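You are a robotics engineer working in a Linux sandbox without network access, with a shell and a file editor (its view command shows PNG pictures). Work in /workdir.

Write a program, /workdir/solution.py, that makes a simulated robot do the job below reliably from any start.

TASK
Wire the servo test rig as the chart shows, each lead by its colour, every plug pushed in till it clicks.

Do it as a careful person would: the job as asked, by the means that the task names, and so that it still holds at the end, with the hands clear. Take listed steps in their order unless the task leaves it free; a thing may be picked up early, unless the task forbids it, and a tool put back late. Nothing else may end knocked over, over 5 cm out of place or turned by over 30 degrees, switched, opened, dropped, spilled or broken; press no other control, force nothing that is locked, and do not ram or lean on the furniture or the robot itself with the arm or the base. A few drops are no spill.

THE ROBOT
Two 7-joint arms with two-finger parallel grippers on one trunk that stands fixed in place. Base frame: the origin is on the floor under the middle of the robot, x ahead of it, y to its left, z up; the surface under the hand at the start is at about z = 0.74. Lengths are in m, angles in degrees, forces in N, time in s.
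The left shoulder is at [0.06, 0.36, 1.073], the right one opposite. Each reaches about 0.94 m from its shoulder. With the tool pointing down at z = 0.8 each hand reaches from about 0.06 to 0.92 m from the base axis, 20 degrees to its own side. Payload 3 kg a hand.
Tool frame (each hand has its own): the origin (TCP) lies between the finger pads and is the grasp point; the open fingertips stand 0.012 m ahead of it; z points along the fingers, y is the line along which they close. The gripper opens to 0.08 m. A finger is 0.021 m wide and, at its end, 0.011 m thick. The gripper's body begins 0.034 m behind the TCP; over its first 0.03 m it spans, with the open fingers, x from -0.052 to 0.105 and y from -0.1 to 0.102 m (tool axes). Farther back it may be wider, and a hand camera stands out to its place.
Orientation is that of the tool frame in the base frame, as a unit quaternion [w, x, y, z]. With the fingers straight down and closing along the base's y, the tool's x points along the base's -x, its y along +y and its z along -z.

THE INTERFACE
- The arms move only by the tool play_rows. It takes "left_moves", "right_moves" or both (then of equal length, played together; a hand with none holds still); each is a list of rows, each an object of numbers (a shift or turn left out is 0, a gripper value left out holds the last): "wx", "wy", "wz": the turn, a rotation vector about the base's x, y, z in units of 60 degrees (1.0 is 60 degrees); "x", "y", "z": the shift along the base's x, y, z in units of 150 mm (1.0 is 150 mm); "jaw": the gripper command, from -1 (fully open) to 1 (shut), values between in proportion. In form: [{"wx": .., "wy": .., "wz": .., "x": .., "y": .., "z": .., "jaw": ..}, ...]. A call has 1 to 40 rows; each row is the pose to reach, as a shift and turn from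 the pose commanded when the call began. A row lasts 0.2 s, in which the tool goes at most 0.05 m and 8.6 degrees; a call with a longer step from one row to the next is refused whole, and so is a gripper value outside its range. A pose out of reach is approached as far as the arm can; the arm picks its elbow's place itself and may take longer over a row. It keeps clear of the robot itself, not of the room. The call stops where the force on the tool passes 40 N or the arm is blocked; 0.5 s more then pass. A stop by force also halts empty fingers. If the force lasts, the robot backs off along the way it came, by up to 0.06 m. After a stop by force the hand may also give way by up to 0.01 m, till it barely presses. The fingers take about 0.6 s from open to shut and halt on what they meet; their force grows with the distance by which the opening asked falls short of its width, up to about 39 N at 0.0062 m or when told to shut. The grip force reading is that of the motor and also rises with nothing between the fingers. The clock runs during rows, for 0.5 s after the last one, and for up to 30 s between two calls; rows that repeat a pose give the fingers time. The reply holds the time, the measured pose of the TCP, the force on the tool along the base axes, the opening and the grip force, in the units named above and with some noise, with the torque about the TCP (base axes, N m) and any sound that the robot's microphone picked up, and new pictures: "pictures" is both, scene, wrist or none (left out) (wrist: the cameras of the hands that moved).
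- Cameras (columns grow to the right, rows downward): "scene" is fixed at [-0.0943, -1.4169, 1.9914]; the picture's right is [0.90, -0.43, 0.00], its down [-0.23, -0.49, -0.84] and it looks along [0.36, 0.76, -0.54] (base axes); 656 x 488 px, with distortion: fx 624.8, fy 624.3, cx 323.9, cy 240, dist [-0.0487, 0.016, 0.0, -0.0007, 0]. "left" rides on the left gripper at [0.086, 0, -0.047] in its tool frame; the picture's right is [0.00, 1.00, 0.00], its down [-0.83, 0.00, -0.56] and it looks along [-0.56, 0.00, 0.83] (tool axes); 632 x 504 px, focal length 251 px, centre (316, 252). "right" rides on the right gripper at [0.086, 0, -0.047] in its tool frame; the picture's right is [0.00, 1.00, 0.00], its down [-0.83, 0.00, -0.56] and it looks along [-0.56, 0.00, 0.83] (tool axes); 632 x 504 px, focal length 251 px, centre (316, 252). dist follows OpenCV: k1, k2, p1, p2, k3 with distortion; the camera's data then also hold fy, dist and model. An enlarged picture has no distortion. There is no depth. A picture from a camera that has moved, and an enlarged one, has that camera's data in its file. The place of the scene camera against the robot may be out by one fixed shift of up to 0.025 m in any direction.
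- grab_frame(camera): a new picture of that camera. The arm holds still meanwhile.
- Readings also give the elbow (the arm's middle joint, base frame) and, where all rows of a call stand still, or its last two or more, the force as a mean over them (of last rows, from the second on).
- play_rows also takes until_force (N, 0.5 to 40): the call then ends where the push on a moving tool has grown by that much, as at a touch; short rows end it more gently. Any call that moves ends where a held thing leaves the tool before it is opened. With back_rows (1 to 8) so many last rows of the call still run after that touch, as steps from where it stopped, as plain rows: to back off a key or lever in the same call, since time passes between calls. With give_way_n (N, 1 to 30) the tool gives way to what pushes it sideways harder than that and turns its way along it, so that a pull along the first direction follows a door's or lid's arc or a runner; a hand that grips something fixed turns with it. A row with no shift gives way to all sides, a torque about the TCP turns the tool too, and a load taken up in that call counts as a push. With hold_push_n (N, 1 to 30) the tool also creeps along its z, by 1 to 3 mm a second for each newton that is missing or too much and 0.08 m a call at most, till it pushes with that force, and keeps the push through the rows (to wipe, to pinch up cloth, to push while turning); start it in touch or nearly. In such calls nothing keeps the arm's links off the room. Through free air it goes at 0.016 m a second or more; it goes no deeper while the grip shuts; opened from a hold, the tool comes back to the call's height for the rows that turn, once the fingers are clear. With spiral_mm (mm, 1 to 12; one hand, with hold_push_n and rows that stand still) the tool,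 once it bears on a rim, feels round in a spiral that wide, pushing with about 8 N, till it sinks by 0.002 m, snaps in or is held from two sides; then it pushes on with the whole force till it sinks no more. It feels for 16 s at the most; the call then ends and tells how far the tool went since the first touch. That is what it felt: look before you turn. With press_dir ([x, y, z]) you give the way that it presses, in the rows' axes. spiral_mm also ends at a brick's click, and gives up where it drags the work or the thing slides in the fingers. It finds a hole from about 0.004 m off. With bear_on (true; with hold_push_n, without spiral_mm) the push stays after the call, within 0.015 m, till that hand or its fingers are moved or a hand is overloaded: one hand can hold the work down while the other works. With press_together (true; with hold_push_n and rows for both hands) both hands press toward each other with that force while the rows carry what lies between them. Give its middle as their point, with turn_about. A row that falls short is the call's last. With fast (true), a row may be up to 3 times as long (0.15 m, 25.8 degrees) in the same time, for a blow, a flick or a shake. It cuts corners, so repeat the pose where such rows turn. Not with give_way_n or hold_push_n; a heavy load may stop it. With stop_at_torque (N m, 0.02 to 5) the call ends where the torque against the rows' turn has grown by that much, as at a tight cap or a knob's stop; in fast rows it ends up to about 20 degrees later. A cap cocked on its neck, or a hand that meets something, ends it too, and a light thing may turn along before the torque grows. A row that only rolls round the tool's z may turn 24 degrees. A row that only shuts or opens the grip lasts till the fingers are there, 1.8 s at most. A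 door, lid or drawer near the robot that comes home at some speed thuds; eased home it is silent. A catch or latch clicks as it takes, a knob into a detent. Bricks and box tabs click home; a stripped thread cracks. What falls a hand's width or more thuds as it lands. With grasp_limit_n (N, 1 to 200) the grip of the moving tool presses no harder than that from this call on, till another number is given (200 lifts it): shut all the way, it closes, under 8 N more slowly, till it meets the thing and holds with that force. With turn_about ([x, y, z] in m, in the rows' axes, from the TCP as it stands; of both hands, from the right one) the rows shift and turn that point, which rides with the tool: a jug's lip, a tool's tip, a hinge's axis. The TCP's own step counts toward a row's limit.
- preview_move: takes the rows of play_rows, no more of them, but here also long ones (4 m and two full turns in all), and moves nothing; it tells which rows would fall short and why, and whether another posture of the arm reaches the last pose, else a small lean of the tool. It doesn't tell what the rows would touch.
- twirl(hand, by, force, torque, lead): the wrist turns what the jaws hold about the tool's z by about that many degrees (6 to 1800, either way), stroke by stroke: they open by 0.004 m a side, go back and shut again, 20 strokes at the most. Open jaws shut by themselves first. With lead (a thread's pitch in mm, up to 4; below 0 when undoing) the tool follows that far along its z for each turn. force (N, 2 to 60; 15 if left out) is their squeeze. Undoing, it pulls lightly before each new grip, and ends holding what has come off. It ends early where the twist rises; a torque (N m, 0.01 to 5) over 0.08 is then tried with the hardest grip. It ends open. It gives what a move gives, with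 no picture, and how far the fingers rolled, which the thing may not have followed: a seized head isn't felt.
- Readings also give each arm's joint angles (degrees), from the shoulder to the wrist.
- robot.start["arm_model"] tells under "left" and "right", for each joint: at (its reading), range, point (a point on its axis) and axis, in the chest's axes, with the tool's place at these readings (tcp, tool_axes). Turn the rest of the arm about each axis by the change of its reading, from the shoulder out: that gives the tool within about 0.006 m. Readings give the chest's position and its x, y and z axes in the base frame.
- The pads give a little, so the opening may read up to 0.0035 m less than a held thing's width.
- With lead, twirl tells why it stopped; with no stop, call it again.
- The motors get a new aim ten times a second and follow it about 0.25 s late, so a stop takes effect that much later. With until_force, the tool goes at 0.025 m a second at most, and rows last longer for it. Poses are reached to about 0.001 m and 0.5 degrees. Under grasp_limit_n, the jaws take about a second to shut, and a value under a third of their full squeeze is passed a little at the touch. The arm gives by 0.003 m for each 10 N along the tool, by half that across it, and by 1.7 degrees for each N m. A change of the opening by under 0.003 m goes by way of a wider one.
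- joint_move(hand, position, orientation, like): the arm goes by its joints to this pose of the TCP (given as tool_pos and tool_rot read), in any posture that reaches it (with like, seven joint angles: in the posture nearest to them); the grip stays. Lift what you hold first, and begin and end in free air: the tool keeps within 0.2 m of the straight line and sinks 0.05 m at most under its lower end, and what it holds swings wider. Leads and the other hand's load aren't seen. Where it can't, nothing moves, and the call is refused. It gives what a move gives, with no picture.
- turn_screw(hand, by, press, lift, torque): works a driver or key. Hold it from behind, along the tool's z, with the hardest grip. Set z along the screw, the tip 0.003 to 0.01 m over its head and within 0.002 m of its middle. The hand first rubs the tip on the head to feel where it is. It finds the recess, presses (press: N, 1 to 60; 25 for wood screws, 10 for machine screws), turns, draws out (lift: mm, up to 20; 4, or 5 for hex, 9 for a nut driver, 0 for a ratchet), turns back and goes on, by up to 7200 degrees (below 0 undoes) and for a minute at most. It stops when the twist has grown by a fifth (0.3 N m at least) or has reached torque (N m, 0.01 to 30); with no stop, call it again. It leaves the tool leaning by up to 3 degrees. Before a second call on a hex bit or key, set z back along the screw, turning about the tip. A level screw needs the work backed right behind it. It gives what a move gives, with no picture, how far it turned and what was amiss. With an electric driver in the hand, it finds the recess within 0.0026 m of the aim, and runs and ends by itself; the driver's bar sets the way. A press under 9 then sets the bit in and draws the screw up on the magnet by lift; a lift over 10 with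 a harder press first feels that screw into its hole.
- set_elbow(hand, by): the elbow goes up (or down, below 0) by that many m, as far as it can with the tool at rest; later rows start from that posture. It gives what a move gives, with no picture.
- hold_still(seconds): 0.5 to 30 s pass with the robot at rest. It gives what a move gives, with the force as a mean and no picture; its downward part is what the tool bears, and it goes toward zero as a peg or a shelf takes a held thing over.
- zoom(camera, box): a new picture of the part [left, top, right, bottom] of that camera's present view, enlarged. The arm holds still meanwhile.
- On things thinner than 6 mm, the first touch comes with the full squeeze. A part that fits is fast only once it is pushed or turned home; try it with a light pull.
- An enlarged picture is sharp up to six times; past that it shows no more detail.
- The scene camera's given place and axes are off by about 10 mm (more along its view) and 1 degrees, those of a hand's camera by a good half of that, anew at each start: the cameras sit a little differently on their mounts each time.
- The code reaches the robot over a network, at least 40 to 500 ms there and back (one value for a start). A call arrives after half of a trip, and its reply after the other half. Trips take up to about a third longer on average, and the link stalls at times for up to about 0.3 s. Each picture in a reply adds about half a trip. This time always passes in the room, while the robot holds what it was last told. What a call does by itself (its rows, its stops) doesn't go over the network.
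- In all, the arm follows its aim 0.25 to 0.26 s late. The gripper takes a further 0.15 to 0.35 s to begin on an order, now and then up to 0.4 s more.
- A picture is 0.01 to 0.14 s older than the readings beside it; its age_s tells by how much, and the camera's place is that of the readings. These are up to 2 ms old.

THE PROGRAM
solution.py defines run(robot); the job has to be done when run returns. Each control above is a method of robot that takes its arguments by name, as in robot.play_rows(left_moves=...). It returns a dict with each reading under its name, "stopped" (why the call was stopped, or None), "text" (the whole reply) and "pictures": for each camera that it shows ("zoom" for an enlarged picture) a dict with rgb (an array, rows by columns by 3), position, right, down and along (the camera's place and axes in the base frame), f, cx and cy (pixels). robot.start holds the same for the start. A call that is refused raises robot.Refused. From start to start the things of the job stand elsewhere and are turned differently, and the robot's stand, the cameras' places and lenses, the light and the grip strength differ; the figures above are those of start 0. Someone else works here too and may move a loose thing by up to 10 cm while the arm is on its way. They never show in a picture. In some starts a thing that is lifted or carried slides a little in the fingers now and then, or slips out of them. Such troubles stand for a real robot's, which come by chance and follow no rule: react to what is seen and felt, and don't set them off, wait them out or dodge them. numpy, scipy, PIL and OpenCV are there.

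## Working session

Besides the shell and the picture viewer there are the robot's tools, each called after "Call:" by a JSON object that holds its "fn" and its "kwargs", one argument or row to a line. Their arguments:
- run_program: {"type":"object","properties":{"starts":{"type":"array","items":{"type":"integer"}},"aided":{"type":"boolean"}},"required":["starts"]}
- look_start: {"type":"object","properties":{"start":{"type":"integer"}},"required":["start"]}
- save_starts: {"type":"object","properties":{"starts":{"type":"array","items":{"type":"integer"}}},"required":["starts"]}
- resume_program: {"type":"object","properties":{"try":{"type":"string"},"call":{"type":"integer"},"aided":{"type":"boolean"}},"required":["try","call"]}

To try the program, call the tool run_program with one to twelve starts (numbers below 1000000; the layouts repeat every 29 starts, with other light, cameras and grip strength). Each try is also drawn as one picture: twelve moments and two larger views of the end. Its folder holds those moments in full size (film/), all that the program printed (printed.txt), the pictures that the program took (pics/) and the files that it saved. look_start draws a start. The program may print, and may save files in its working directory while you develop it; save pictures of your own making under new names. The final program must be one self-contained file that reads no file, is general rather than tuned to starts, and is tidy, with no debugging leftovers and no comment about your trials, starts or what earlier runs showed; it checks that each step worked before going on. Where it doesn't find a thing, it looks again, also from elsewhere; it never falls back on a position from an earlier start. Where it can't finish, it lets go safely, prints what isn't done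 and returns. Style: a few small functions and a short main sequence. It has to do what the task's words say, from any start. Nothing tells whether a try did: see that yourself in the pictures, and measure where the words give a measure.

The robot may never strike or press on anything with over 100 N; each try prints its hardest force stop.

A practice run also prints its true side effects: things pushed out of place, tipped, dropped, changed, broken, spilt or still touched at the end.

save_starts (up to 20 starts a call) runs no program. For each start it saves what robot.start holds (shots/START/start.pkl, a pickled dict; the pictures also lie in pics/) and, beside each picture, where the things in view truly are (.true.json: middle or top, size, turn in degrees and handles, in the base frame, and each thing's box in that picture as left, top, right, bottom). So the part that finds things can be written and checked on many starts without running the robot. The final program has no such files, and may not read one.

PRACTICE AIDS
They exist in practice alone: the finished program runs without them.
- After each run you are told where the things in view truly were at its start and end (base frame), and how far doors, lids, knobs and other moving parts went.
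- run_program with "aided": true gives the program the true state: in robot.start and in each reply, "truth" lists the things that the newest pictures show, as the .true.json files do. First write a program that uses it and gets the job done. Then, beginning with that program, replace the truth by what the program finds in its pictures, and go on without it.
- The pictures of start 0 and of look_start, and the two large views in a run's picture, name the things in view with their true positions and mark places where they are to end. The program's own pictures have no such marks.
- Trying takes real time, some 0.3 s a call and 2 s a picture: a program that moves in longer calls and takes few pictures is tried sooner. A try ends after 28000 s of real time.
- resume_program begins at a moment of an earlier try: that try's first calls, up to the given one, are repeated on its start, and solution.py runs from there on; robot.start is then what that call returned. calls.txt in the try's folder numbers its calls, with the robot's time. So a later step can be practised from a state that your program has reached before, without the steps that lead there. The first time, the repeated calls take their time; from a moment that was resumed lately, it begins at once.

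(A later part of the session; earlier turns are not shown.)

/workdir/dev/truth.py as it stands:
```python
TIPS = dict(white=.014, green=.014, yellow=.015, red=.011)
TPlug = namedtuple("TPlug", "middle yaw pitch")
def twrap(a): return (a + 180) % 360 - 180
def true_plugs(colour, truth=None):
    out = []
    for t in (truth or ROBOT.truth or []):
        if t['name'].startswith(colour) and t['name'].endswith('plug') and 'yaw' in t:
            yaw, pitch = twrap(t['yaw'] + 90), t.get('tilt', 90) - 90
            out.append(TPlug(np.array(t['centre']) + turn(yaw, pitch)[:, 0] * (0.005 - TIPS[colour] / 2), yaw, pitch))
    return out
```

Call:
{"fn": "run_program", "kwargs": {
  "starts": [12,70,13,42,27,28,9,1],
  "aided": true
}}

```text
start 12: the program ran to its end; ended at 674 s after 426 calls; force stops 0; side effects: none; picture: runs/018_start12/film.png
truly, at the start (base frame, m): yellow stop lead middle [0.588, 0.145, 0.743]; yellow stop plug middle [0.693, 0.141, 0.747], turned -104.0 degrees; yellow stop plug middle [0.677, 0.091, 0.747], turned -107.0 degrees; red power lead middle [0.519, 0.175, 0.744]; red power plug middle [0.624, 0.174, 0.747], turned -104.0 degrees; red power plug middle [0.606, 0.125, 0.748], turned -105.0 degrees; green bus lead middle [0.579, -0.091, 0.745]; green bus plug middle [0.68, -0.135, 0.747], turned -124.0 degrees; green bus plug middle [0.639, -0.169, 0.747], turned -125.0 degrees; white bus lead middle [0.584, -0.037, 0.744]; white bus plug middle [0.655, 0.034, 0.747], turned -62.0 degrees; white bus plug middle [0.688, -0.008, 0.747], turned -62.0 degrees; green trial ball middle [0.715, -0.395, 0.758], turned 90.0 degrees; orange jaw middle [0.566, -0.486, 0.748], turned 120.0 degrees; red trial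 ball middle [0.715, -0.445, 0.758], turned 90.0 degrees; white jaw middle [0.628, -0.487, 0.748], turned 120.0 degrees
truly, at the end (base frame, m): yellow stop lead middle [0.664, 0.198, 0.762]; yellow stop plug middle [0.753, 0.285, 0.782], turned -90.0 degrees; yellow stop plug middle [0.753, 0.113, 0.782], turned -90.0 degrees; red power lead middle [0.657, 0.129, 0.763]; red power plug middle [0.751, 0.195, 0.782], turned -90.0 degrees; red power plug middle [0.751, 0.065, 0.782], turned -90.0 degrees; green bus lead middle [0.665, -0.072, 0.763]; green bus plug middle [0.752, 0.017, 0.783], turned -90.0 degrees; green bus plug middle [0.752, -0.163, 0.782], turned -90.0 degrees; white bus lead middle [0.66, -0.13, 0.762]; white bus plug middle [0.752, -0.053, 0.782], turned -90.0 degrees; white bus plug middle [0.752, -0.207, 0.782], turned -90.0 degrees; orange jaw middle [0.566, -0.486, 0.748], turned 120.0 degrees; white jaw middle [0.628, -0.487, 0.748], turned 120.0 degrees; green trial ball middle [0.715, -0.395, 0.758], turned 90.0 degrees; red trial ball middle [0.715, -0.445, 0.758], turned 90.0 degrees

start 70: the program ran to its end; ended at 577 s after 374 calls; force stops 0; side effects: none; picture: runs/018_start70/film.png
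truly, at the start (base frame, m): yellow stop lead middle [0.588, 0.145, 0.743]; yellow stop plug middle [0.692, 0.141, 0.747], turned -104.0 degrees; yellow stop plug middle [0.677, 0.092, 0.747], turned -107.0 degrees; red power lead middle [0.519, 0.175, 0.744]; red power plug middle [0.624, 0.174, 0.747], turned -104.0 degrees; red power plug middle [0.606, 0.125, 0.748], turned -104.0 degrees; green bus lead middle [0.579, -0.091, 0.745]; green bus plug middle [0.68, -0.135, 0.747], turned -124.0 degrees; green bus plug middle [0.639, -0.169, 0.747], turned -125.0 degrees; white bus lead middle [0.584, -0.037, 0.744]; white bus plug middle [0.655, 0.034, 0.747], turned -62.0 degrees; white bus plug middle [0.688, -0.008, 0.747], turned -62.0 degrees; green trial ball middle [0.715, -0.395, 0.758], turned 90.0 degrees; red trial ball middle [0.715, -0.445, 0.758], turned 90.0 degrees; orange jaw middle [0.567, -0.486, 0.748], turned 120.0 degrees; white jaw middle [0.628, -0.487, 0.748], turned 120.0 degrees
truly, at the end (base frame, m): yellow stop lead middle [0.663, 0.198, 0.762]; yellow stop plug middle [0.753, 0.285, 0.782], turned -90.0 degrees; yellow stop plug middle [0.753, 0.113, 0.782], turned -90.0 degrees; red power lead middle [0.657, 0.13, 0.763]; red power plug middle [0.751, 0.195, 0.782], turned -90.0 degrees; red power plug middle [0.751, 0.065, 0.782], turned -90.0 degrees; green bus lead middle [0.665, -0.072, 0.763]; green bus plug middle [0.753, 0.017, 0.782], turned -90.0 degrees; green bus plug middle [0.753, -0.163, 0.782], turned -90.0 degrees; white bus lead middle [0.66, -0.129, 0.763]; white bus plug middle [0.752, -0.053, 0.782], turned -90.0 degrees; white bus plug middle [0.753, -0.206, 0.782], turned -90.0 degrees; orange jaw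 middle [0.567, -0.486, 0.748], turned 120.0 degrees; white jaw middle [0.628, -0.487, 0.748], turned 120.0 degrees; green trial ball middle [0.715, -0.395, 0.758], turned 90.0 degrees; red trial ball middle [0.715, -0.445, 0.758], turned 90.0 degrees

start 13: the program ran to its end; ended at 1085 s after 591 calls; force stops 0; side effects: none; picture: runs/018_start13/film.png
truly, at the start (base frame, m): yellow stop lead middle [0.595, 0.069, 0.744]; yellow stop plug middle [0.698, 0.055, 0.747], turned -114.0 degrees; yellow stop plug middle [0.68, 0.006, 0.747], turned -112.0 degrees; red power lead middle [0.535, 0.118, 0.744]; red power plug middle [0.616, 0.182, 0.747], turned -67.0 degrees; red power plug middle [0.636, 0.133, 0.748], turned -64.0 degrees; green bus lead middle [0.483, -0.139, 0.743]; green bus plug middle [0.587, -0.128, 0.747], turned -99.0 degrees; green bus plug middle [0.579, -0.18, 0.747], turned -99.0 degrees; white bus lead middle [0.612, -0.11, 0.743]; white bus plug middle [0.699, -0.091, 0.747], turned -71.0 degrees; white bus plug middle [0.717, -0.14, 0.747], turned -71.0 degrees; green trial ball middle [0.715, -0.445, 0.758], turned 90.0 degrees; red trial ball middle [0.715, -0.495, 0.758], turned 90.0 degrees; white jaw middle [0.628, -0.537, 0.748], turned 120.0 degrees; yellow trial ball middle [0.715, -0.545, 0.758], turned 90.0 degrees
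truly, at the end (base frame, m): yellow stop lead middle [0.664, 0.148, 0.762]; yellow stop plug middle [0.753, 0.235, 0.782], turned -90.0 degrees; yellow stop plug middle [0.753, 0.063, 0.782], turned -90.0 degrees; red power lead middle [0.618, 0.034, 0.767]; red power plug middle [0.751, 0.015, 0.782], turned -90.0 degrees; red power plug middle [0.555, 0.145, 0.748], turned -165.0 degrees; green bus lead middle [0.663, -0.122, 0.765]; green bus plug middle [0.752, -0.033, 0.782], turned -90.0 degrees; green bus plug middle [0.753, -0.213, 0.782], turned -90.0 degrees; white bus lead middle [0.665, -0.165, 0.764]; white bus plug middle [0.752, -0.103, 0.782], turned -90.0 degrees; white bus plug middle [0.753, -0.257, 0.782], turned -90.0 degrees; orange jaw middle [0.567, -0.536, 0.748], turned 120.0 degrees; green trial ball middle [0.715, -0.445, 0.758], turned 90.0 degrees; white jaw middle [0.628, -0.537, 0.748], turned 120.0 degrees; red trial ball middle [0.715, -0.495, 0.758], turned 90.0 degrees
Not done: the red lead is not home in power unit OUT.

start 42: the program ran to its end; ended at 830 s after 578 calls; force stops 0; side effects: none; picture: runs/018_start42/film.png
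truly, at the start (base frame, m): yellow stop lead middle [0.595, 0.069, 0.744]; yellow stop plug middle [0.698, 0.055, 0.747], turned -114.0 degrees; yellow stop plug middle [0.68, 0.006, 0.747], turned -112.0 degrees; red power lead middle [0.535, 0.118, 0.744]; red power plug middle [0.617, 0.182, 0.747], turned -67.0 degrees; red power plug middle [0.636, 0.133, 0.748], turned -64.0 degrees; green bus lead middle [0.483, -0.139, 0.743]; green bus plug middle [0.587, -0.129, 0.747], turned -99.0 degrees; green bus plug middle [0.579, -0.18, 0.747], turned -99.0 degrees; white bus lead middle [0.612, -0.11, 0.743]; white bus plug middle [0.699, -0.091, 0.747], turned -71.0 degrees; white bus plug middle [0.716, -0.14, 0.747], turned -71.0 degrees; green trial ball middle [0.715, -0.445, 0.758], turned 90.0 degrees
truly, at the end (base frame, m): yellow stop lead middle [0.664, 0.148, 0.762]; yellow stop plug middle [0.753, 0.235, 0.782], turned -90.0 degrees; yellow stop plug middle [0.753, 0.063, 0.782], turned -90.0 degrees; red power lead middle [0.617, 0.032, 0.767]; red power plug middle [0.751, 0.015, 0.782], turned -90.0 degrees; red power plug middle [0.555, 0.142, 0.748], turned -151.0 degrees; green bus lead middle [0.664, -0.123, 0.765]; green bus plug middle [0.752, -0.033, 0.782], turned -90.0 degrees; green bus plug middle [0.753, -0.213, 0.782], turned -90.0 degrees; white bus lead middle [0.665, -0.165, 0.764]; white bus plug middle [0.752, -0.103, 0.782], turned -90.0 degrees; white bus plug middle [0.753, -0.257, 0.782], turned -90.0 degrees; orange jaw middle [0.566, -0.536, 0.748], turned 120.0 degrees; green trial ball middle [0.715, -0.445, 0.758], turned 90.0 degrees; white jaw middle [0.628, -0.537, 0.748], turned 120.0 degrees; red trial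 ball middle [0.715, -0.495, 0.758], turned 90.0 degrees
Not done: the red lead is not home in power unit OUT.

start 27: the program ran to its end; ended at 698 s after 421 calls; force stops 0; side effects: none; picture: runs/018_start27/film.png
truly, at the start (base frame, m): yellow stop lead middle [0.577, 0.109, 0.743]; yellow stop plug middle [0.674, 0.149, 0.747], turned -82.0 degrees; yellow stop plug middle [0.681, 0.097, 0.747], turned -82.0 degrees; red power lead middle [0.597, 0.252, 0.743]; red power plug middle [0.699, 0.241, 0.747], turned -111.0 degrees; red power plug middle [0.681, 0.192, 0.747], turned -111.0 degrees; green bus lead middle [0.564, -0.161, 0.743]; green bus plug middle [0.662, -0.127, 0.747], turned -85.0 degrees; green bus plug middle [0.667, -0.178, 0.747], turned -85.0 degrees; white bus lead middle [0.572, -0.025, 0.743]; white bus plug middle [0.659, 0.033, 0.747], turned -70.0 degrees; white bus plug middle [0.676, -0.016, 0.747], turned -70.0 degrees; green trial ball middle [0.715, -0.395, 0.758], turned 90.0 degrees; red trial ball middle [0.715, -0.445, 0.758], turned 90.0 degrees; white jaw middle [0.628, -0.487, 0.748], turned 120.0 degrees; yellow trial ball middle [0.715, -0.495, 0.758], turned 90.0 degrees
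truly, at the end (base frame, m): yellow stop lead middle [0.663, 0.197, 0.762]; yellow stop plug middle [0.753, 0.285, 0.782], turned -90.0 degrees; yellow stop plug middle [0.753, 0.113, 0.782], turned -90.0 degrees; red power lead middle [0.658, 0.13, 0.763]; red power plug middle [0.751, 0.195, 0.782], turned -90.0 degrees; red power plug middle [0.75, 0.065, 0.782], turned -88.0 degrees; green bus lead middle [0.663, -0.072, 0.765]; green bus plug middle [0.752, 0.017, 0.782], turned -90.0 degrees; green bus plug middle [0.753, -0.163, 0.782], turned -90.0 degrees; white bus lead middle [0.66, -0.129, 0.763]; white bus plug middle [0.752, -0.053, 0.782], turned -90.0 degrees; white bus plug middle [0.753, -0.207, 0.782], turned -90.0 degrees; orange jaw middle [0.567, -0.486, 0.748], turned 120.0 degrees; white jaw middle [0.628, -0.487, 0.748], turned 120.0 degrees; green trial ball middle [0.715, -0.395, 0.758], turned 90.0 degrees; red trial ball middle [0.715, -0.445, 0.758], turned 90.0 degrees

start 28: the program ran to its end; ended at 756 s after 478 calls; force stops 0; side effects: none; picture: runs/018_start28/film.png
truly, at the start (base frame, m): yellow stop lead middle [0.546, 0.146, 0.743]; yellow stop plug middle [0.646, 0.176, 0.747], turned -88.0 degrees; yellow stop plug middle [0.648, 0.124, 0.747], turned -88.0 degrees; red power lead middle [0.576, 0.252, 0.743]; red power plug middle [0.675, 0.279, 0.747], turned -90.0 degrees; red power plug middle [0.676, 0.227, 0.747], turned -90.0 degrees; green bus lead middle [0.582, -0.074, 0.743]; green bus plug middle [0.685, -0.056, 0.747], turned -94.0 degrees; green bus plug middle [0.681, -0.108, 0.747], turned -94.0 degrees; white bus lead middle [0.573, 0.045, 0.743]; white bus plug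 middle [0.677, 0.035, 0.747], turned -110.0 degrees; white bus plug middle [0.66, -0.014, 0.747], turned -109.0 degrees; green trial ball middle [0.715, -0.345, 0.758], turned 90.0 degrees; red trial ball middle [0.715, -0.395, 0.758], turned 90.0 degrees; yellow trial ball middle [0.715, -0.445, 0.758], turned 90.0 degrees; white jaw middle [0.628, -0.437, 0.748], turned 120.0 degrees
truly, at the end (base frame, m): yellow stop lead middle [0.664, 0.248, 0.761]; yellow stop plug middle [0.753, 0.335, 0.782], turned -90.0 degrees; yellow stop plug middle [0.753, 0.163, 0.782], turned -90.0 degrees; red power lead middle [0.657, 0.18, 0.762]; red power plug middle [0.751, 0.245, 0.782], turned -90.0 degrees; red power plug middle [0.751, 0.115, 0.782], turned -90.0 degrees; green bus lead middle [0.663, -0.022, 0.766]; green bus plug middle [0.752, 0.067, 0.782], turned -90.0 degrees; green bus plug middle [0.753, -0.113, 0.782], turned -90.0 degrees; white bus lead middle [0.66, -0.079, 0.763]; white bus plug middle [0.752, -0.003, 0.782], turned -90.0 degrees; white bus plug middle [0.752, -0.157, 0.782], turned -90.0 degrees; orange jaw middle [0.567, -0.436, 0.748], turned 120.0 degrees; white jaw middle [0.628, -0.437, 0.748], turned 120.0 degrees; green trial ball middle [0.715, -0.345, 0.758], turned 90.0 degrees; red trial ball middle [0.715, -0.395, 0.758], turned 90.0 degrees

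start 9: the program ran to its end; ended at 580 s after 385 calls; force stops 0; side effects: none; picture: runs/018_start9/film.png
truly, at the start (base frame, m): yellow stop lead middle [0.566, 0.121, 0.743]; yellow stop plug middle [0.659, 0.169, 0.747], turned -77.0 degrees; yellow stop plug middle [0.671, 0.118, 0.747], turned -77.0 degrees; red power lead middle [0.565, 0.264, 0.743]; red power plug middle [0.649, 0.325, 0.747], turned -69.0 degrees; red power plug middle [0.668, 0.276, 0.747], turned -69.0 degrees; green bus lead middle [0.509, -0.006, 0.744]; green bus plug middle [0.61, 0.021, 0.748], turned -90.0 degrees; green bus plug middle [0.611, -0.031, 0.747], turned -89.0 degrees; white bus lead middle [0.616, 0.02, 0.743]; white bus plug middle [0.717, 0.048, 0.747], turned -89.0 degrees; white bus plug middle [0.718, -0.004, 0.747], turned -89.0 degrees
truly, at the end (base frame, m): yellow stop lead middle [0.663, 0.248, 0.762]; yellow stop plug middle [0.753, 0.335, 0.782], turned -90.0 degrees; yellow stop plug middle [0.753, 0.163, 0.782], turned -90.0 degrees; red power lead middle [0.657, 0.18, 0.763]; red power plug middle [0.751, 0.245, 0.782], turned -90.0 degrees; red power plug middle [0.751, 0.115, 0.782], turned -90.0 degrees; green bus lead middle [0.663, -0.022, 0.766]; green bus plug middle [0.752, 0.067, 0.782], turned -90.0 degrees; green bus plug middle [0.753, -0.113, 0.782], turned -90.0 degrees; white bus lead middle [0.66, -0.079, 0.762]; white bus plug middle [0.752, -0.003, 0.782], turned -90.0 degrees; white bus plug middle [0.753, -0.157, 0.782], turned -90.0 degrees; orange jaw middle [0.567, -0.436, 0.748], turned 120.0 degrees; white jaw middle [0.628, -0.437, 0.748], turned 120.0 degrees; green trial ball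 middle [0.715, -0.345, 0.758], turned 90.0 degrees; red trial ball middle [0.715, -0.395, 0.758], turned 90.0 degrees

start 1: the program ran to its end; ended at 920 s after 585 calls; force stops 0; side effects: none; picture: runs/018_start1/film.png
truly, at the start (base frame, m): yellow stop lead middle [0.578, 0.179, 0.743]; yellow stop plug middle [0.666, 0.235, 0.747], turned -72.0 degrees; yellow stop plug middle [0.682, 0.185, 0.747], turned -72.0 degrees; red power lead middle [0.605, 0.33, 0.743]; red power plug middle [0.708, 0.332, 0.747], turned -104.0 degrees; red power plug middle [0.696, 0.281, 0.747], turned -104.0 degrees; green bus lead middle [0.561, -0.119, 0.743]; green bus plug middle [0.661, -0.086, 0.747], turned -86.0 degrees; green bus plug middle [0.664, -0.138, 0.747], turned -86.0 degrees; white bus lead middle [0.579, 0.009, 0.743]; white bus plug middle [0.68, 0.034, 0.747], turned -90.0 degrees; white bus plug middle [0.68, -0.018, 0.747], turned -90.0 degrees; green trial ball middle [0.715, -0.345, 0.758], turned 90.0 degrees; red trial ball middle [0.715, -0.395, 0.758], turned 90.0 degrees
truly, at the end (base frame, m): yellow stop lead middle [0.664, 0.248, 0.762]; yellow stop plug middle [0.753, 0.335, 0.782], turned -90.0 degrees; yellow stop plug middle [0.753, 0.163, 0.782], turned -90.0 degrees; red power lead middle [0.657, 0.18, 0.762]; red power plug middle [0.751, 0.245, 0.781], turned -90.0 degrees; red power plug middle [0.751, 0.115, 0.782], turned -90.0 degrees; green bus lead middle [0.623, 0.02, 0.754]; green bus plug middle [0.752, 0.067, 0.782], turned -90.0 degrees; green bus plug middle [0.648, -0.105, 0.747], turned -126.0 degrees; white bus lead middle [0.669, -0.085, 0.767]; white bus plug middle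 [0.753, -0.003, 0.782], turned -90.0 degrees; white bus plug middle [0.752, -0.157, 0.782], turned -90.0 degrees; orange jaw middle [0.566, -0.436, 0.748], turned 120.0 degrees; white jaw middle [0.628, -0.437, 0.748], turned 120.0 degrees; green trial ball middle [0.715, -0.345, 0.758], turned 90.0 degrees; red trial ball middle [0.715, -0.395, 0.758], turned 90.0 degrees
Not done: the green lead is not home in base servo IN.
```

```bash
cd /workdir; ls; ls runs; cat dev/build.sh; wc -l src/*.py; cat src/e_plan.py
```

```text
dev
pics
runs
shots
solution.py
src
start0
003_start0
004_start0
004_start13
004_start2
005_start0
006_start0
007_start0
008_start0
008_start1
008_start3
009_start0
010_start1
010_start12
010_start13
010_start15
010_start16
010_start17
010_start25
010_start26
010_start5
010_start9
011_start103
011_start211
011_start29
011_start302
011_start41
011_start48
012_start62
012_start64
012_start65
012_start68
012_start69
012_start72
012_start76
012_start78
012_start79
012_start80
012_start81
012_start82
013_start12
014_start12
014_start17
014_start302
014_start41
015_start12
015_start70
015_start99
016_start41
017_start12
017_start13
017_start15
017_start16
017_start17
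017_start25
017_start26
017_start42
017_start5
017_start70
017_start71
017_start99
018_start1
018_start12
018_start13
018_start27
018_start28
018_start42
018_start70
018_start9
#!/bin/bash
cd /workdir
python3 - "$@" <<'P'
import sys
parts=[open(f'src/{n}.py').read().strip('\n') for n in ('a_base','b_rig','d_see','c_hand','e_plan')]
s='\n\n\n'.join(parts)+'\n'
if sys.argv[1:]==['final']:
    s=''.join(l for l in s.splitlines(True) if not l.rstrip().endswith('# dev'))
else:
    s+=''.join(open(f).read() for f in ['dev/truth.py']+sys.argv[1:]+['dev/proxy.py'])
compile(s,'solution.py','exec'); open('solution.py','w').write(s)
P
  112 src/a_base.py
   62 src/b_rig.py
  109 src/c_hand.py
  178 src/d_see.py
  300 src/e_plan.py
  761 total
def calibrate(hand, known):
    """Find the rig, the camera's mount error and the bench's tone; True if the views agree."""
    for across in (0.1, 0.0, 0.2):
        hand.face(np.array([0.74, across * hand.sign, 0.76]), 0.32, 0.0, 0.0, opening=0.08)
        overview = hand.look()
        rig = spot_rig(overview) or known
        if rig is None:
            continue
        middle, views = rig.point(0.0, 0.05 if hand.sign > 0 else -0.12), []
        for pose in ((0.22, 0, 0, 0), (0.19, -30, 15, 0), (0.17, -10, 22, 20), (0.15, 0, 32, 0),
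                     (0.17, 10, 22, -20), (0.19, 30, 15, 0)):
            hand.face(middle, *pose)
            views.append(hand.look())
        fit = fit_rig(views, rig)
        log('calib', hand.side, rig.pose, len(fit_rig.found), fit and fit[0].pose, fit and fit[1])  # dev
        if fit is not None:
            hand.rig, hand.mount = fit
            hand.bench_tone = bench_tone(overview, hand.rig)
            return True
    return False


def survey(arms, ahead, left):
    """A picture of the bench round a place before the rig, from above."""
    point = arms.busy.rig.point(ahead, left, -SOCKET_HEIGHT)
    hand = arms.nearest(point)
    hand.rise(0.87)
    hand.face(point, 0.33, hand.rig.yaw, -25.0, opening=0.08)
    hand.raise_elbow()
    return hand.look()


def find_plugs(arms, lead, count):
    """The lead's plugs that lie on the bench, looked for from further places while some are missing."""
    found = []
    for ahead, outward in ((-0.12, 0.17), (-0.12, 0.02), (-0.22, 0.25), (-0.27, 0.1)):
        seen = loose_plugs(survey(arms, ahead, outward * lead.side), arms.busy.rig, lead)
        found += [new for new in seen if all(np.linalg.norm(new.middle - old.middle) > 0.015 for old in found)]
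        log('find', ROBOT.n, lead.colour, count, [(round(float(s), 2), *np.round(arms.busy.rig.local(p.middle)[:2] * 1e3).astype(int).tolist(), round(p.yaw)) for s, p in loose_plugs.found if s > .5])  # dev
        if len(found) >= count:
            break
    return found[:count]


def unseated(arms, lead):
    """The lead's sockets without a plug fully in, each with how far one stands out or None if it is empty."""
    names = (lead.first, lead.second)
    left = np.mean([SOCKETS[name].left for name in names])
    hand = arms.nearest(arms.busy.rig.point(0.0, left))
    hand.rise(0.87)
    hand.move(hand.rig.point(-0.025, left, 0.17), hand.rig.yaw, -3.0)
    view = hand.look(hand.rig.point(-0.03, left), 0.105)
    gaps = {name: socket_gap(view, hand.rig, lead, name) for name in names}
    log('gaps', ROBOT.n, lead.colour, [(socket_gap(view, hand.rig, lead, n) is not None, np.round(np.array(socket_gap.score) * [1, 1e3], 2).tolist()) for n in names])  # dev
    return {name: gap for name, gap in gaps.items() if gap is None or gap > 0.003}


def has_room(hand, tcp, yaw):
    """Whether the wrist can turn that far and the hand, down on the bench, stays clear of the rig."""
    outline = np.array([[0.039, 0.045, 0], [0.039, -0.045, 0], [0.02, 0.102, 0], [0.02, -0.102, 0], [-0.11, 0, 0]])
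    return -120 < yaw * hand.sign < 100 and hand.rig.local(tcp + outline @ turn(yaw).T)[:, 0].max() < -0.003


def plan_grip(hand, plug, flip=0):
    """The TCP's place and yaw for a grip on the plug from behind (with flip 180, from in front), or None."""
    facing = wrap(plug.yaw - flip)
    for back, skew in ((0.0035, 0), (0.0035, 7), (0.0035, 14), (0.007, 7), (0.007, 17)):
        tcp = plug.middle - back * turn(facing)[:, 0] + 0.0093 * UP
        yaw = facing - np.clip(facing - hand.rig.yaw, -skew, skew)
        if has_room(hand, tcp, yaw):
            return tcp, yaw
    return None


def grasp(hand, tcp, yaw):
    """Come down on a plug and close; a cable caught with it is left by gripping a little higher."""
    if not hand.move(tcp + 0.025 * UP, yaw, TILT):
        return False
    ok = hand.move(tcp, yaw, TILT, until_force=6)
    hand.grip(0.0)
    log('   grasp', ROBOT.n, hand.side, tcp, 'yaw', yaw, 'ok', ok, hand.tcp - tcp, 'width', hand.width)  # dev
    if hand.width > 0.0165:
        hand.grip(0.03)
        hand.shift(0.004 * UP)
        hand.grip(0.0)
    return hand.holds_plug()


def pick(hand, lead, plug, flip=0, higher=0.0):
    """Look at the plug again from close by, grip it and lift it."""
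    grip = plan_grip(hand, plug, flip)
    for _ in range(3):
        if not hand.move(grip[0] + turn(grip[1]) @ [-0.02, 0, 0.07], grip[1], TILT, opening=0.034):
            return False
        expected, plug = plug, lying_plug(hand.look(plug.middle, 0.05), hand.rig, lead, plug)
        grip = plug and plan_grip(hand, plug, flip)
        if grip is None or lying_plug.score < .85: log('   close look', ROBOT.n, lying_plug.score, plug)  # dev
        if grip is None:
            return False
        if np.linalg.norm(plug.middle - expected.middle) < 0.01 and abs(wrap(plug.yaw - expected.yaw)) < 20:
            break
    return grasp(hand, grip[0] + higher * UP, grip[1]) and hand.shift(0.028 * UP, step=0.01)


def let_go(hand):
    hand.grip(0.03)
    hand.shift(0.05 * UP - 0.008 * hand.rig.ahead, step=0.012)


def lower(hand, height=0.018):
    if hand.holds_plug():
        hand.shift((hand.rig.bench + height - hand.tcp[2]) * UP, until_force=5)


def put_down(hand, spot, yaw):
    """Carry the held plug to a spot, first away from the rig, and lower it onto the bench."""
    start, height = hand.tcp, hand.rig.bench + 0.045
    aside = [min(spot[0], start[0]), start[1] + (spot[1] - start[1]) / 4, max(start[2], height)]
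    carried = (hand.move(aside, hand.angles[0] + (yaw - hand.angles[0]) / 3, TILT, step=0.02)
               and hand.move([*spot[:2], height], yaw, TILT, step=0.02))
    lower(hand)
    return carried and hand.holds_plug()


def drag_by_cable(arms, lead, plug):
    """Draw a plug away from the rig, where the hand has no room for it, by its cable."""
    view = survey(arms, -0.12, arms.busy.rig.local(plug.middle)[1])
    hand = arms.busy
    for point, heading in list(cable_points(view, hand.rig, lead, plug))[1:]:
        yaw = wrap(2 * heading) / 2
        tcp, yaw = np.r_[point[:2], hand.rig.bench + 0.014], yaw - np.clip(yaw, -30, 30)
        if has_room(hand, tcp, yaw) and hand.move(tcp + 0.07 * UP, yaw, TILT, opening=0.028):
            hand.move(tcp, yaw, TILT, until_force=4)
            hand.grip(0.0)
            log('   cable', ROBOT.n, tcp, yaw, hand.tcp - tcp, hand.width)  # dev
            if hand.width > 0.0005:
                hand.shift(0.006 * UP)
                hand.shift(-0.08 * hand.rig.ahead, until_force=5)
            let_go(hand)
            return
    log('   no cable grip', ROBOT.n)  # dev


def move_plug(arms, lead, plug, spot, yaw):
    """Lay a plug at a spot, pointing this way; False if it only got part of the way."""
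    hand = arms.nearest(plug.middle, spot)
    for flip in (0, 180):
        if plan_grip(hand, plug, flip):
            laid = pick(hand, lead, plug, flip, 0.0022) and put_down(hand, spot, np.clip(wrap(yaw - flip), -95, 95))
            let_go(hand)
            return laid
    drag_by_cable(arms, lead, plug)
    return False


def lay_out(arms, lead, towards, ahead, outward, yaw):
    """Move the plug that lies farthest in a direction to a spot given from the lead's first socket."""
    rig = arms.busy.rig
    spot = rig.point(ahead, SOCKETS[lead.first].left + lead.side * outward)
    for _ in range(3):
        plugs = sorted(find_plugs(arms, lead, 2), key=lambda plug: rig.local(plug.middle)[:2] @ towards)
        if not plugs or move_plug(arms, lead, plugs[-1], spot, rig.yaw + lead.side * yaw):
            return


def draw_free(hand, lead, plug, start, end):
    """Lift the lead by one plug till it hangs free, then lay it down stretched from start to end."""
    yaw = hand.rig.yaw + 80 * np.sign(end[1] - start[1])
    above = plug.middle - 0.11 * turn(plug.yaw)[:, 0]
    path = ((above, 0.2, None), (above, 0.4, None), (start, 0.4, yaw), (start, 0.29, yaw),
            (0.45 * start + 0.55 * end, 0.21, yaw), (end, 0.045, yaw))
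    if pick(hand, lead, plug):
        all(hand.move([*place[:2], hand.rig.bench + height], facing, TILT, step=0.015) and hand.holds_plug()
            for place, height, facing in path)
        lower(hand)
    let_go(hand)


def unlink(arms, lead, ahead, outward):
    """If the lead is hooked round another one, draw it out and lay it across a spot given as for lay_out."""
    middle = arms.busy.rig.point(ahead, SOCKETS[lead.first].left + lead.side * outward)
    for _ in range(2):
        plugs = find_plugs(arms, lead, 2)
        if len(plugs) < 2:
            return
        view = arms.busy.look(np.mean([plug.middle - 0.09 * turn(plug.yaw)[:, 0] for plug in plugs], 0), 0.13)
        plug = linked_end(view, lead, plugs)
        log('linked', ROBOT.n, lead.colour, plug and plug.middle, [p.middle.round(3).tolist() for p in plugs])  # dev
        if plug is None or plan_grip(arms.busy, plug) is None:
            return
        half = 0.135 * np.sign(plug.middle[1] - np.mean([plug.middle[1] for plug in plugs])) * arms.busy.rig.axes[:, 1]
        draw_free(arms.nearest(plug.middle, middle + half), lead, plug, middle - half, middle + half)


def push_home(hand):
    """Feel for the hole and push the held plug in; True if it clicked."""
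    hand.play(np.zeros((10, 3)), hold_push_n=18, spiral_mm=5, press_dir=hand.rig.ahead.tolist())
    return hand.clicked


def measure_hold(hand, lead, name):
    """The tilt that levels the held plug and the way from the TCP to its nose, or None if it sits badly."""
    if not hand.move(hand.rig.point(-0.115, SOCKETS[name].left, 0.025), hand.rig.yaw, -10.0, step=0.025):
        return None
    view = hand.look(hand.tcp + 0.008 * hand.axes[:, 2], 0.024)
    plug = held_plug(view, hand.rig, lead, hand.angles[1] - TILT)
    log('   held', ROBOT.n, hand.side, held_plug.score, hand.width, plug and (hand.angles[1] - plug.pitch), plug and turn(hand.rig.yaw, plug.pitch).T @ (plug.middle - hand.tcp))  # dev
    if plug is None:
        return None
    level = hand.angles[1] - plug.pitch
    tilt = np.clip(level, TILT - 1, TILT + 9)
    nose = plug.middle + (BODY[0] + lead.tip) * turn(plug.yaw, plug.pitch)[:, 0]
    nose = tool_axes(0.0, tilt) @ (hand.axes.T @ (nose - hand.tcp) * [1, 0, 1])
    fine = abs(tilt - level) < 4.5 and -0.001 < nose[0] - BODY[0] - lead.tip < 0.014 and -0.016 < nose[2] < -0.005
    return (tilt, hand.rig.axes @ nose) if fine else None


def plug_in(hand, lead, name):
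    """Carry the held plug to its socket and push it in; True if it clicked."""
    rig = hand.rig
    hand.rise(rig.origin[2] + 0.025)
    for _ in range(3):
        hold = hand.holds_plug() and measure_hold(hand, lead, name)
        if not hold:
            return False
        tilt, touching = hold[0], rig.socket(name) - hold[1]
        if not (hand.move(touching - 0.015 * rig.ahead, rig.yaw, tilt, step=0.015)
                and hand.settle(touching - 0.005 * rig.ahead, rig.yaw, tilt)):
            return False
        ok = push_home(hand)
        log('   push', ROBOT.n, name, ok, hand.tcp - touching - lead.tip * rig.ahead, hand.width)  # dev
        if ok:
            return True
        hand.shift(-0.03 * rig.ahead, step=0.005)
    return False


def push_again(arms, name, gap):
    """Take hold of a plug that stands out of its socket and push it home."""
    hand = arms.nearest(arms.busy.rig.socket(name))
    tcp = hand.rig.point(-BODY[0] - gap - 0.005, SOCKETS[name].left, 0.009)
    if hand.move(tcp + 0.07 * UP, hand.rig.yaw, TILT, opening=0.03) and grasp(hand, tcp, hand.rig.yaw):
        push_home(hand)
    log('   again', ROBOT.n, name, hand.clicked)  # dev
    let_go(hand)


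def connect(arms, lead, name, plug):
    """Put a loose plug into its socket, or else lay it where the next try can take it well."""
    rig, outward = arms.busy.rig, lead.side if name == lead.second else -lead.side
    hand = arms.nearest(plug.middle, rig.socket(name))
    spot, yaw = rig.point(-0.21, SOCKETS[name].left), rig.yaw + 60 * outward
    if plan_grip(hand, plug) is None:
        move_plug(arms, lead, plug, spot, yaw)
        return
    if pick(hand, lead, plug) and not plug_in(hand, lead, name) and hand.holds_plug():
        put_down(hand, spot, yaw)
    let_go(hand)


def wire(arms, lead, undone):
    """Work on a lead till both its plugs are seen to be home, or no more can be done."""
    for _ in range(6):
        name, gap = next(iter(undone.items()))
        if gap is not None:
            push_again(arms, name, gap)
        else:
            plugs, socket = find_plugs(arms, lead, list(undone.values()).count(None)), arms.busy.rig.socket(name)
            if not plugs:
                return
            connect(arms, lead, name, min(plugs, key=lambda plug: np.linalg.norm(plug.middle - socket)))
        undone = unseated(arms, lead)
        if not undone:
            return


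def run(robot):
    arms = Arms(robot)
    for y in (0.4, -0.4):
        hand = arms.nearest([0.7, y, 0.8])
        if not calibrate(hand, arms.idle.rig):
            hand.go_home()
            print("Not done: the rig's sockets were not found, so no lead is plugged in.")
            return
    for outer, inner in ((GREEN, WHITE), (RED, YELLOW)):
        unlink(arms, outer, -0.28, 0.22)
        lay_out(arms, outer, [0, -outer.side], -0.29, 0.10, -60)
        lay_out(arms, outer, [1, 0], -0.27, 0.36, 70)
        unlink(arms, inner, -0.17, 0.09)
        lay_out(arms, inner, [0, inner.side], -0.18, 0.22, 70)
    todo = {lead: dict.fromkeys((lead.first, lead.second)) for lead in LEADS}
    for _ in range(2):
        for lead, undone in todo.items():
            wire(arms, lead, undone)
        todo = {lead: undone for lead in LEADS[::-1] if (undone := unseated(arms, lead))}
        if not todo:
            break
    arms.busy.go_home()
    for lead, undone in todo.items():
        print(f"Not done: the {lead.colour} lead is not home in {' and '.join(undone)}.")
```

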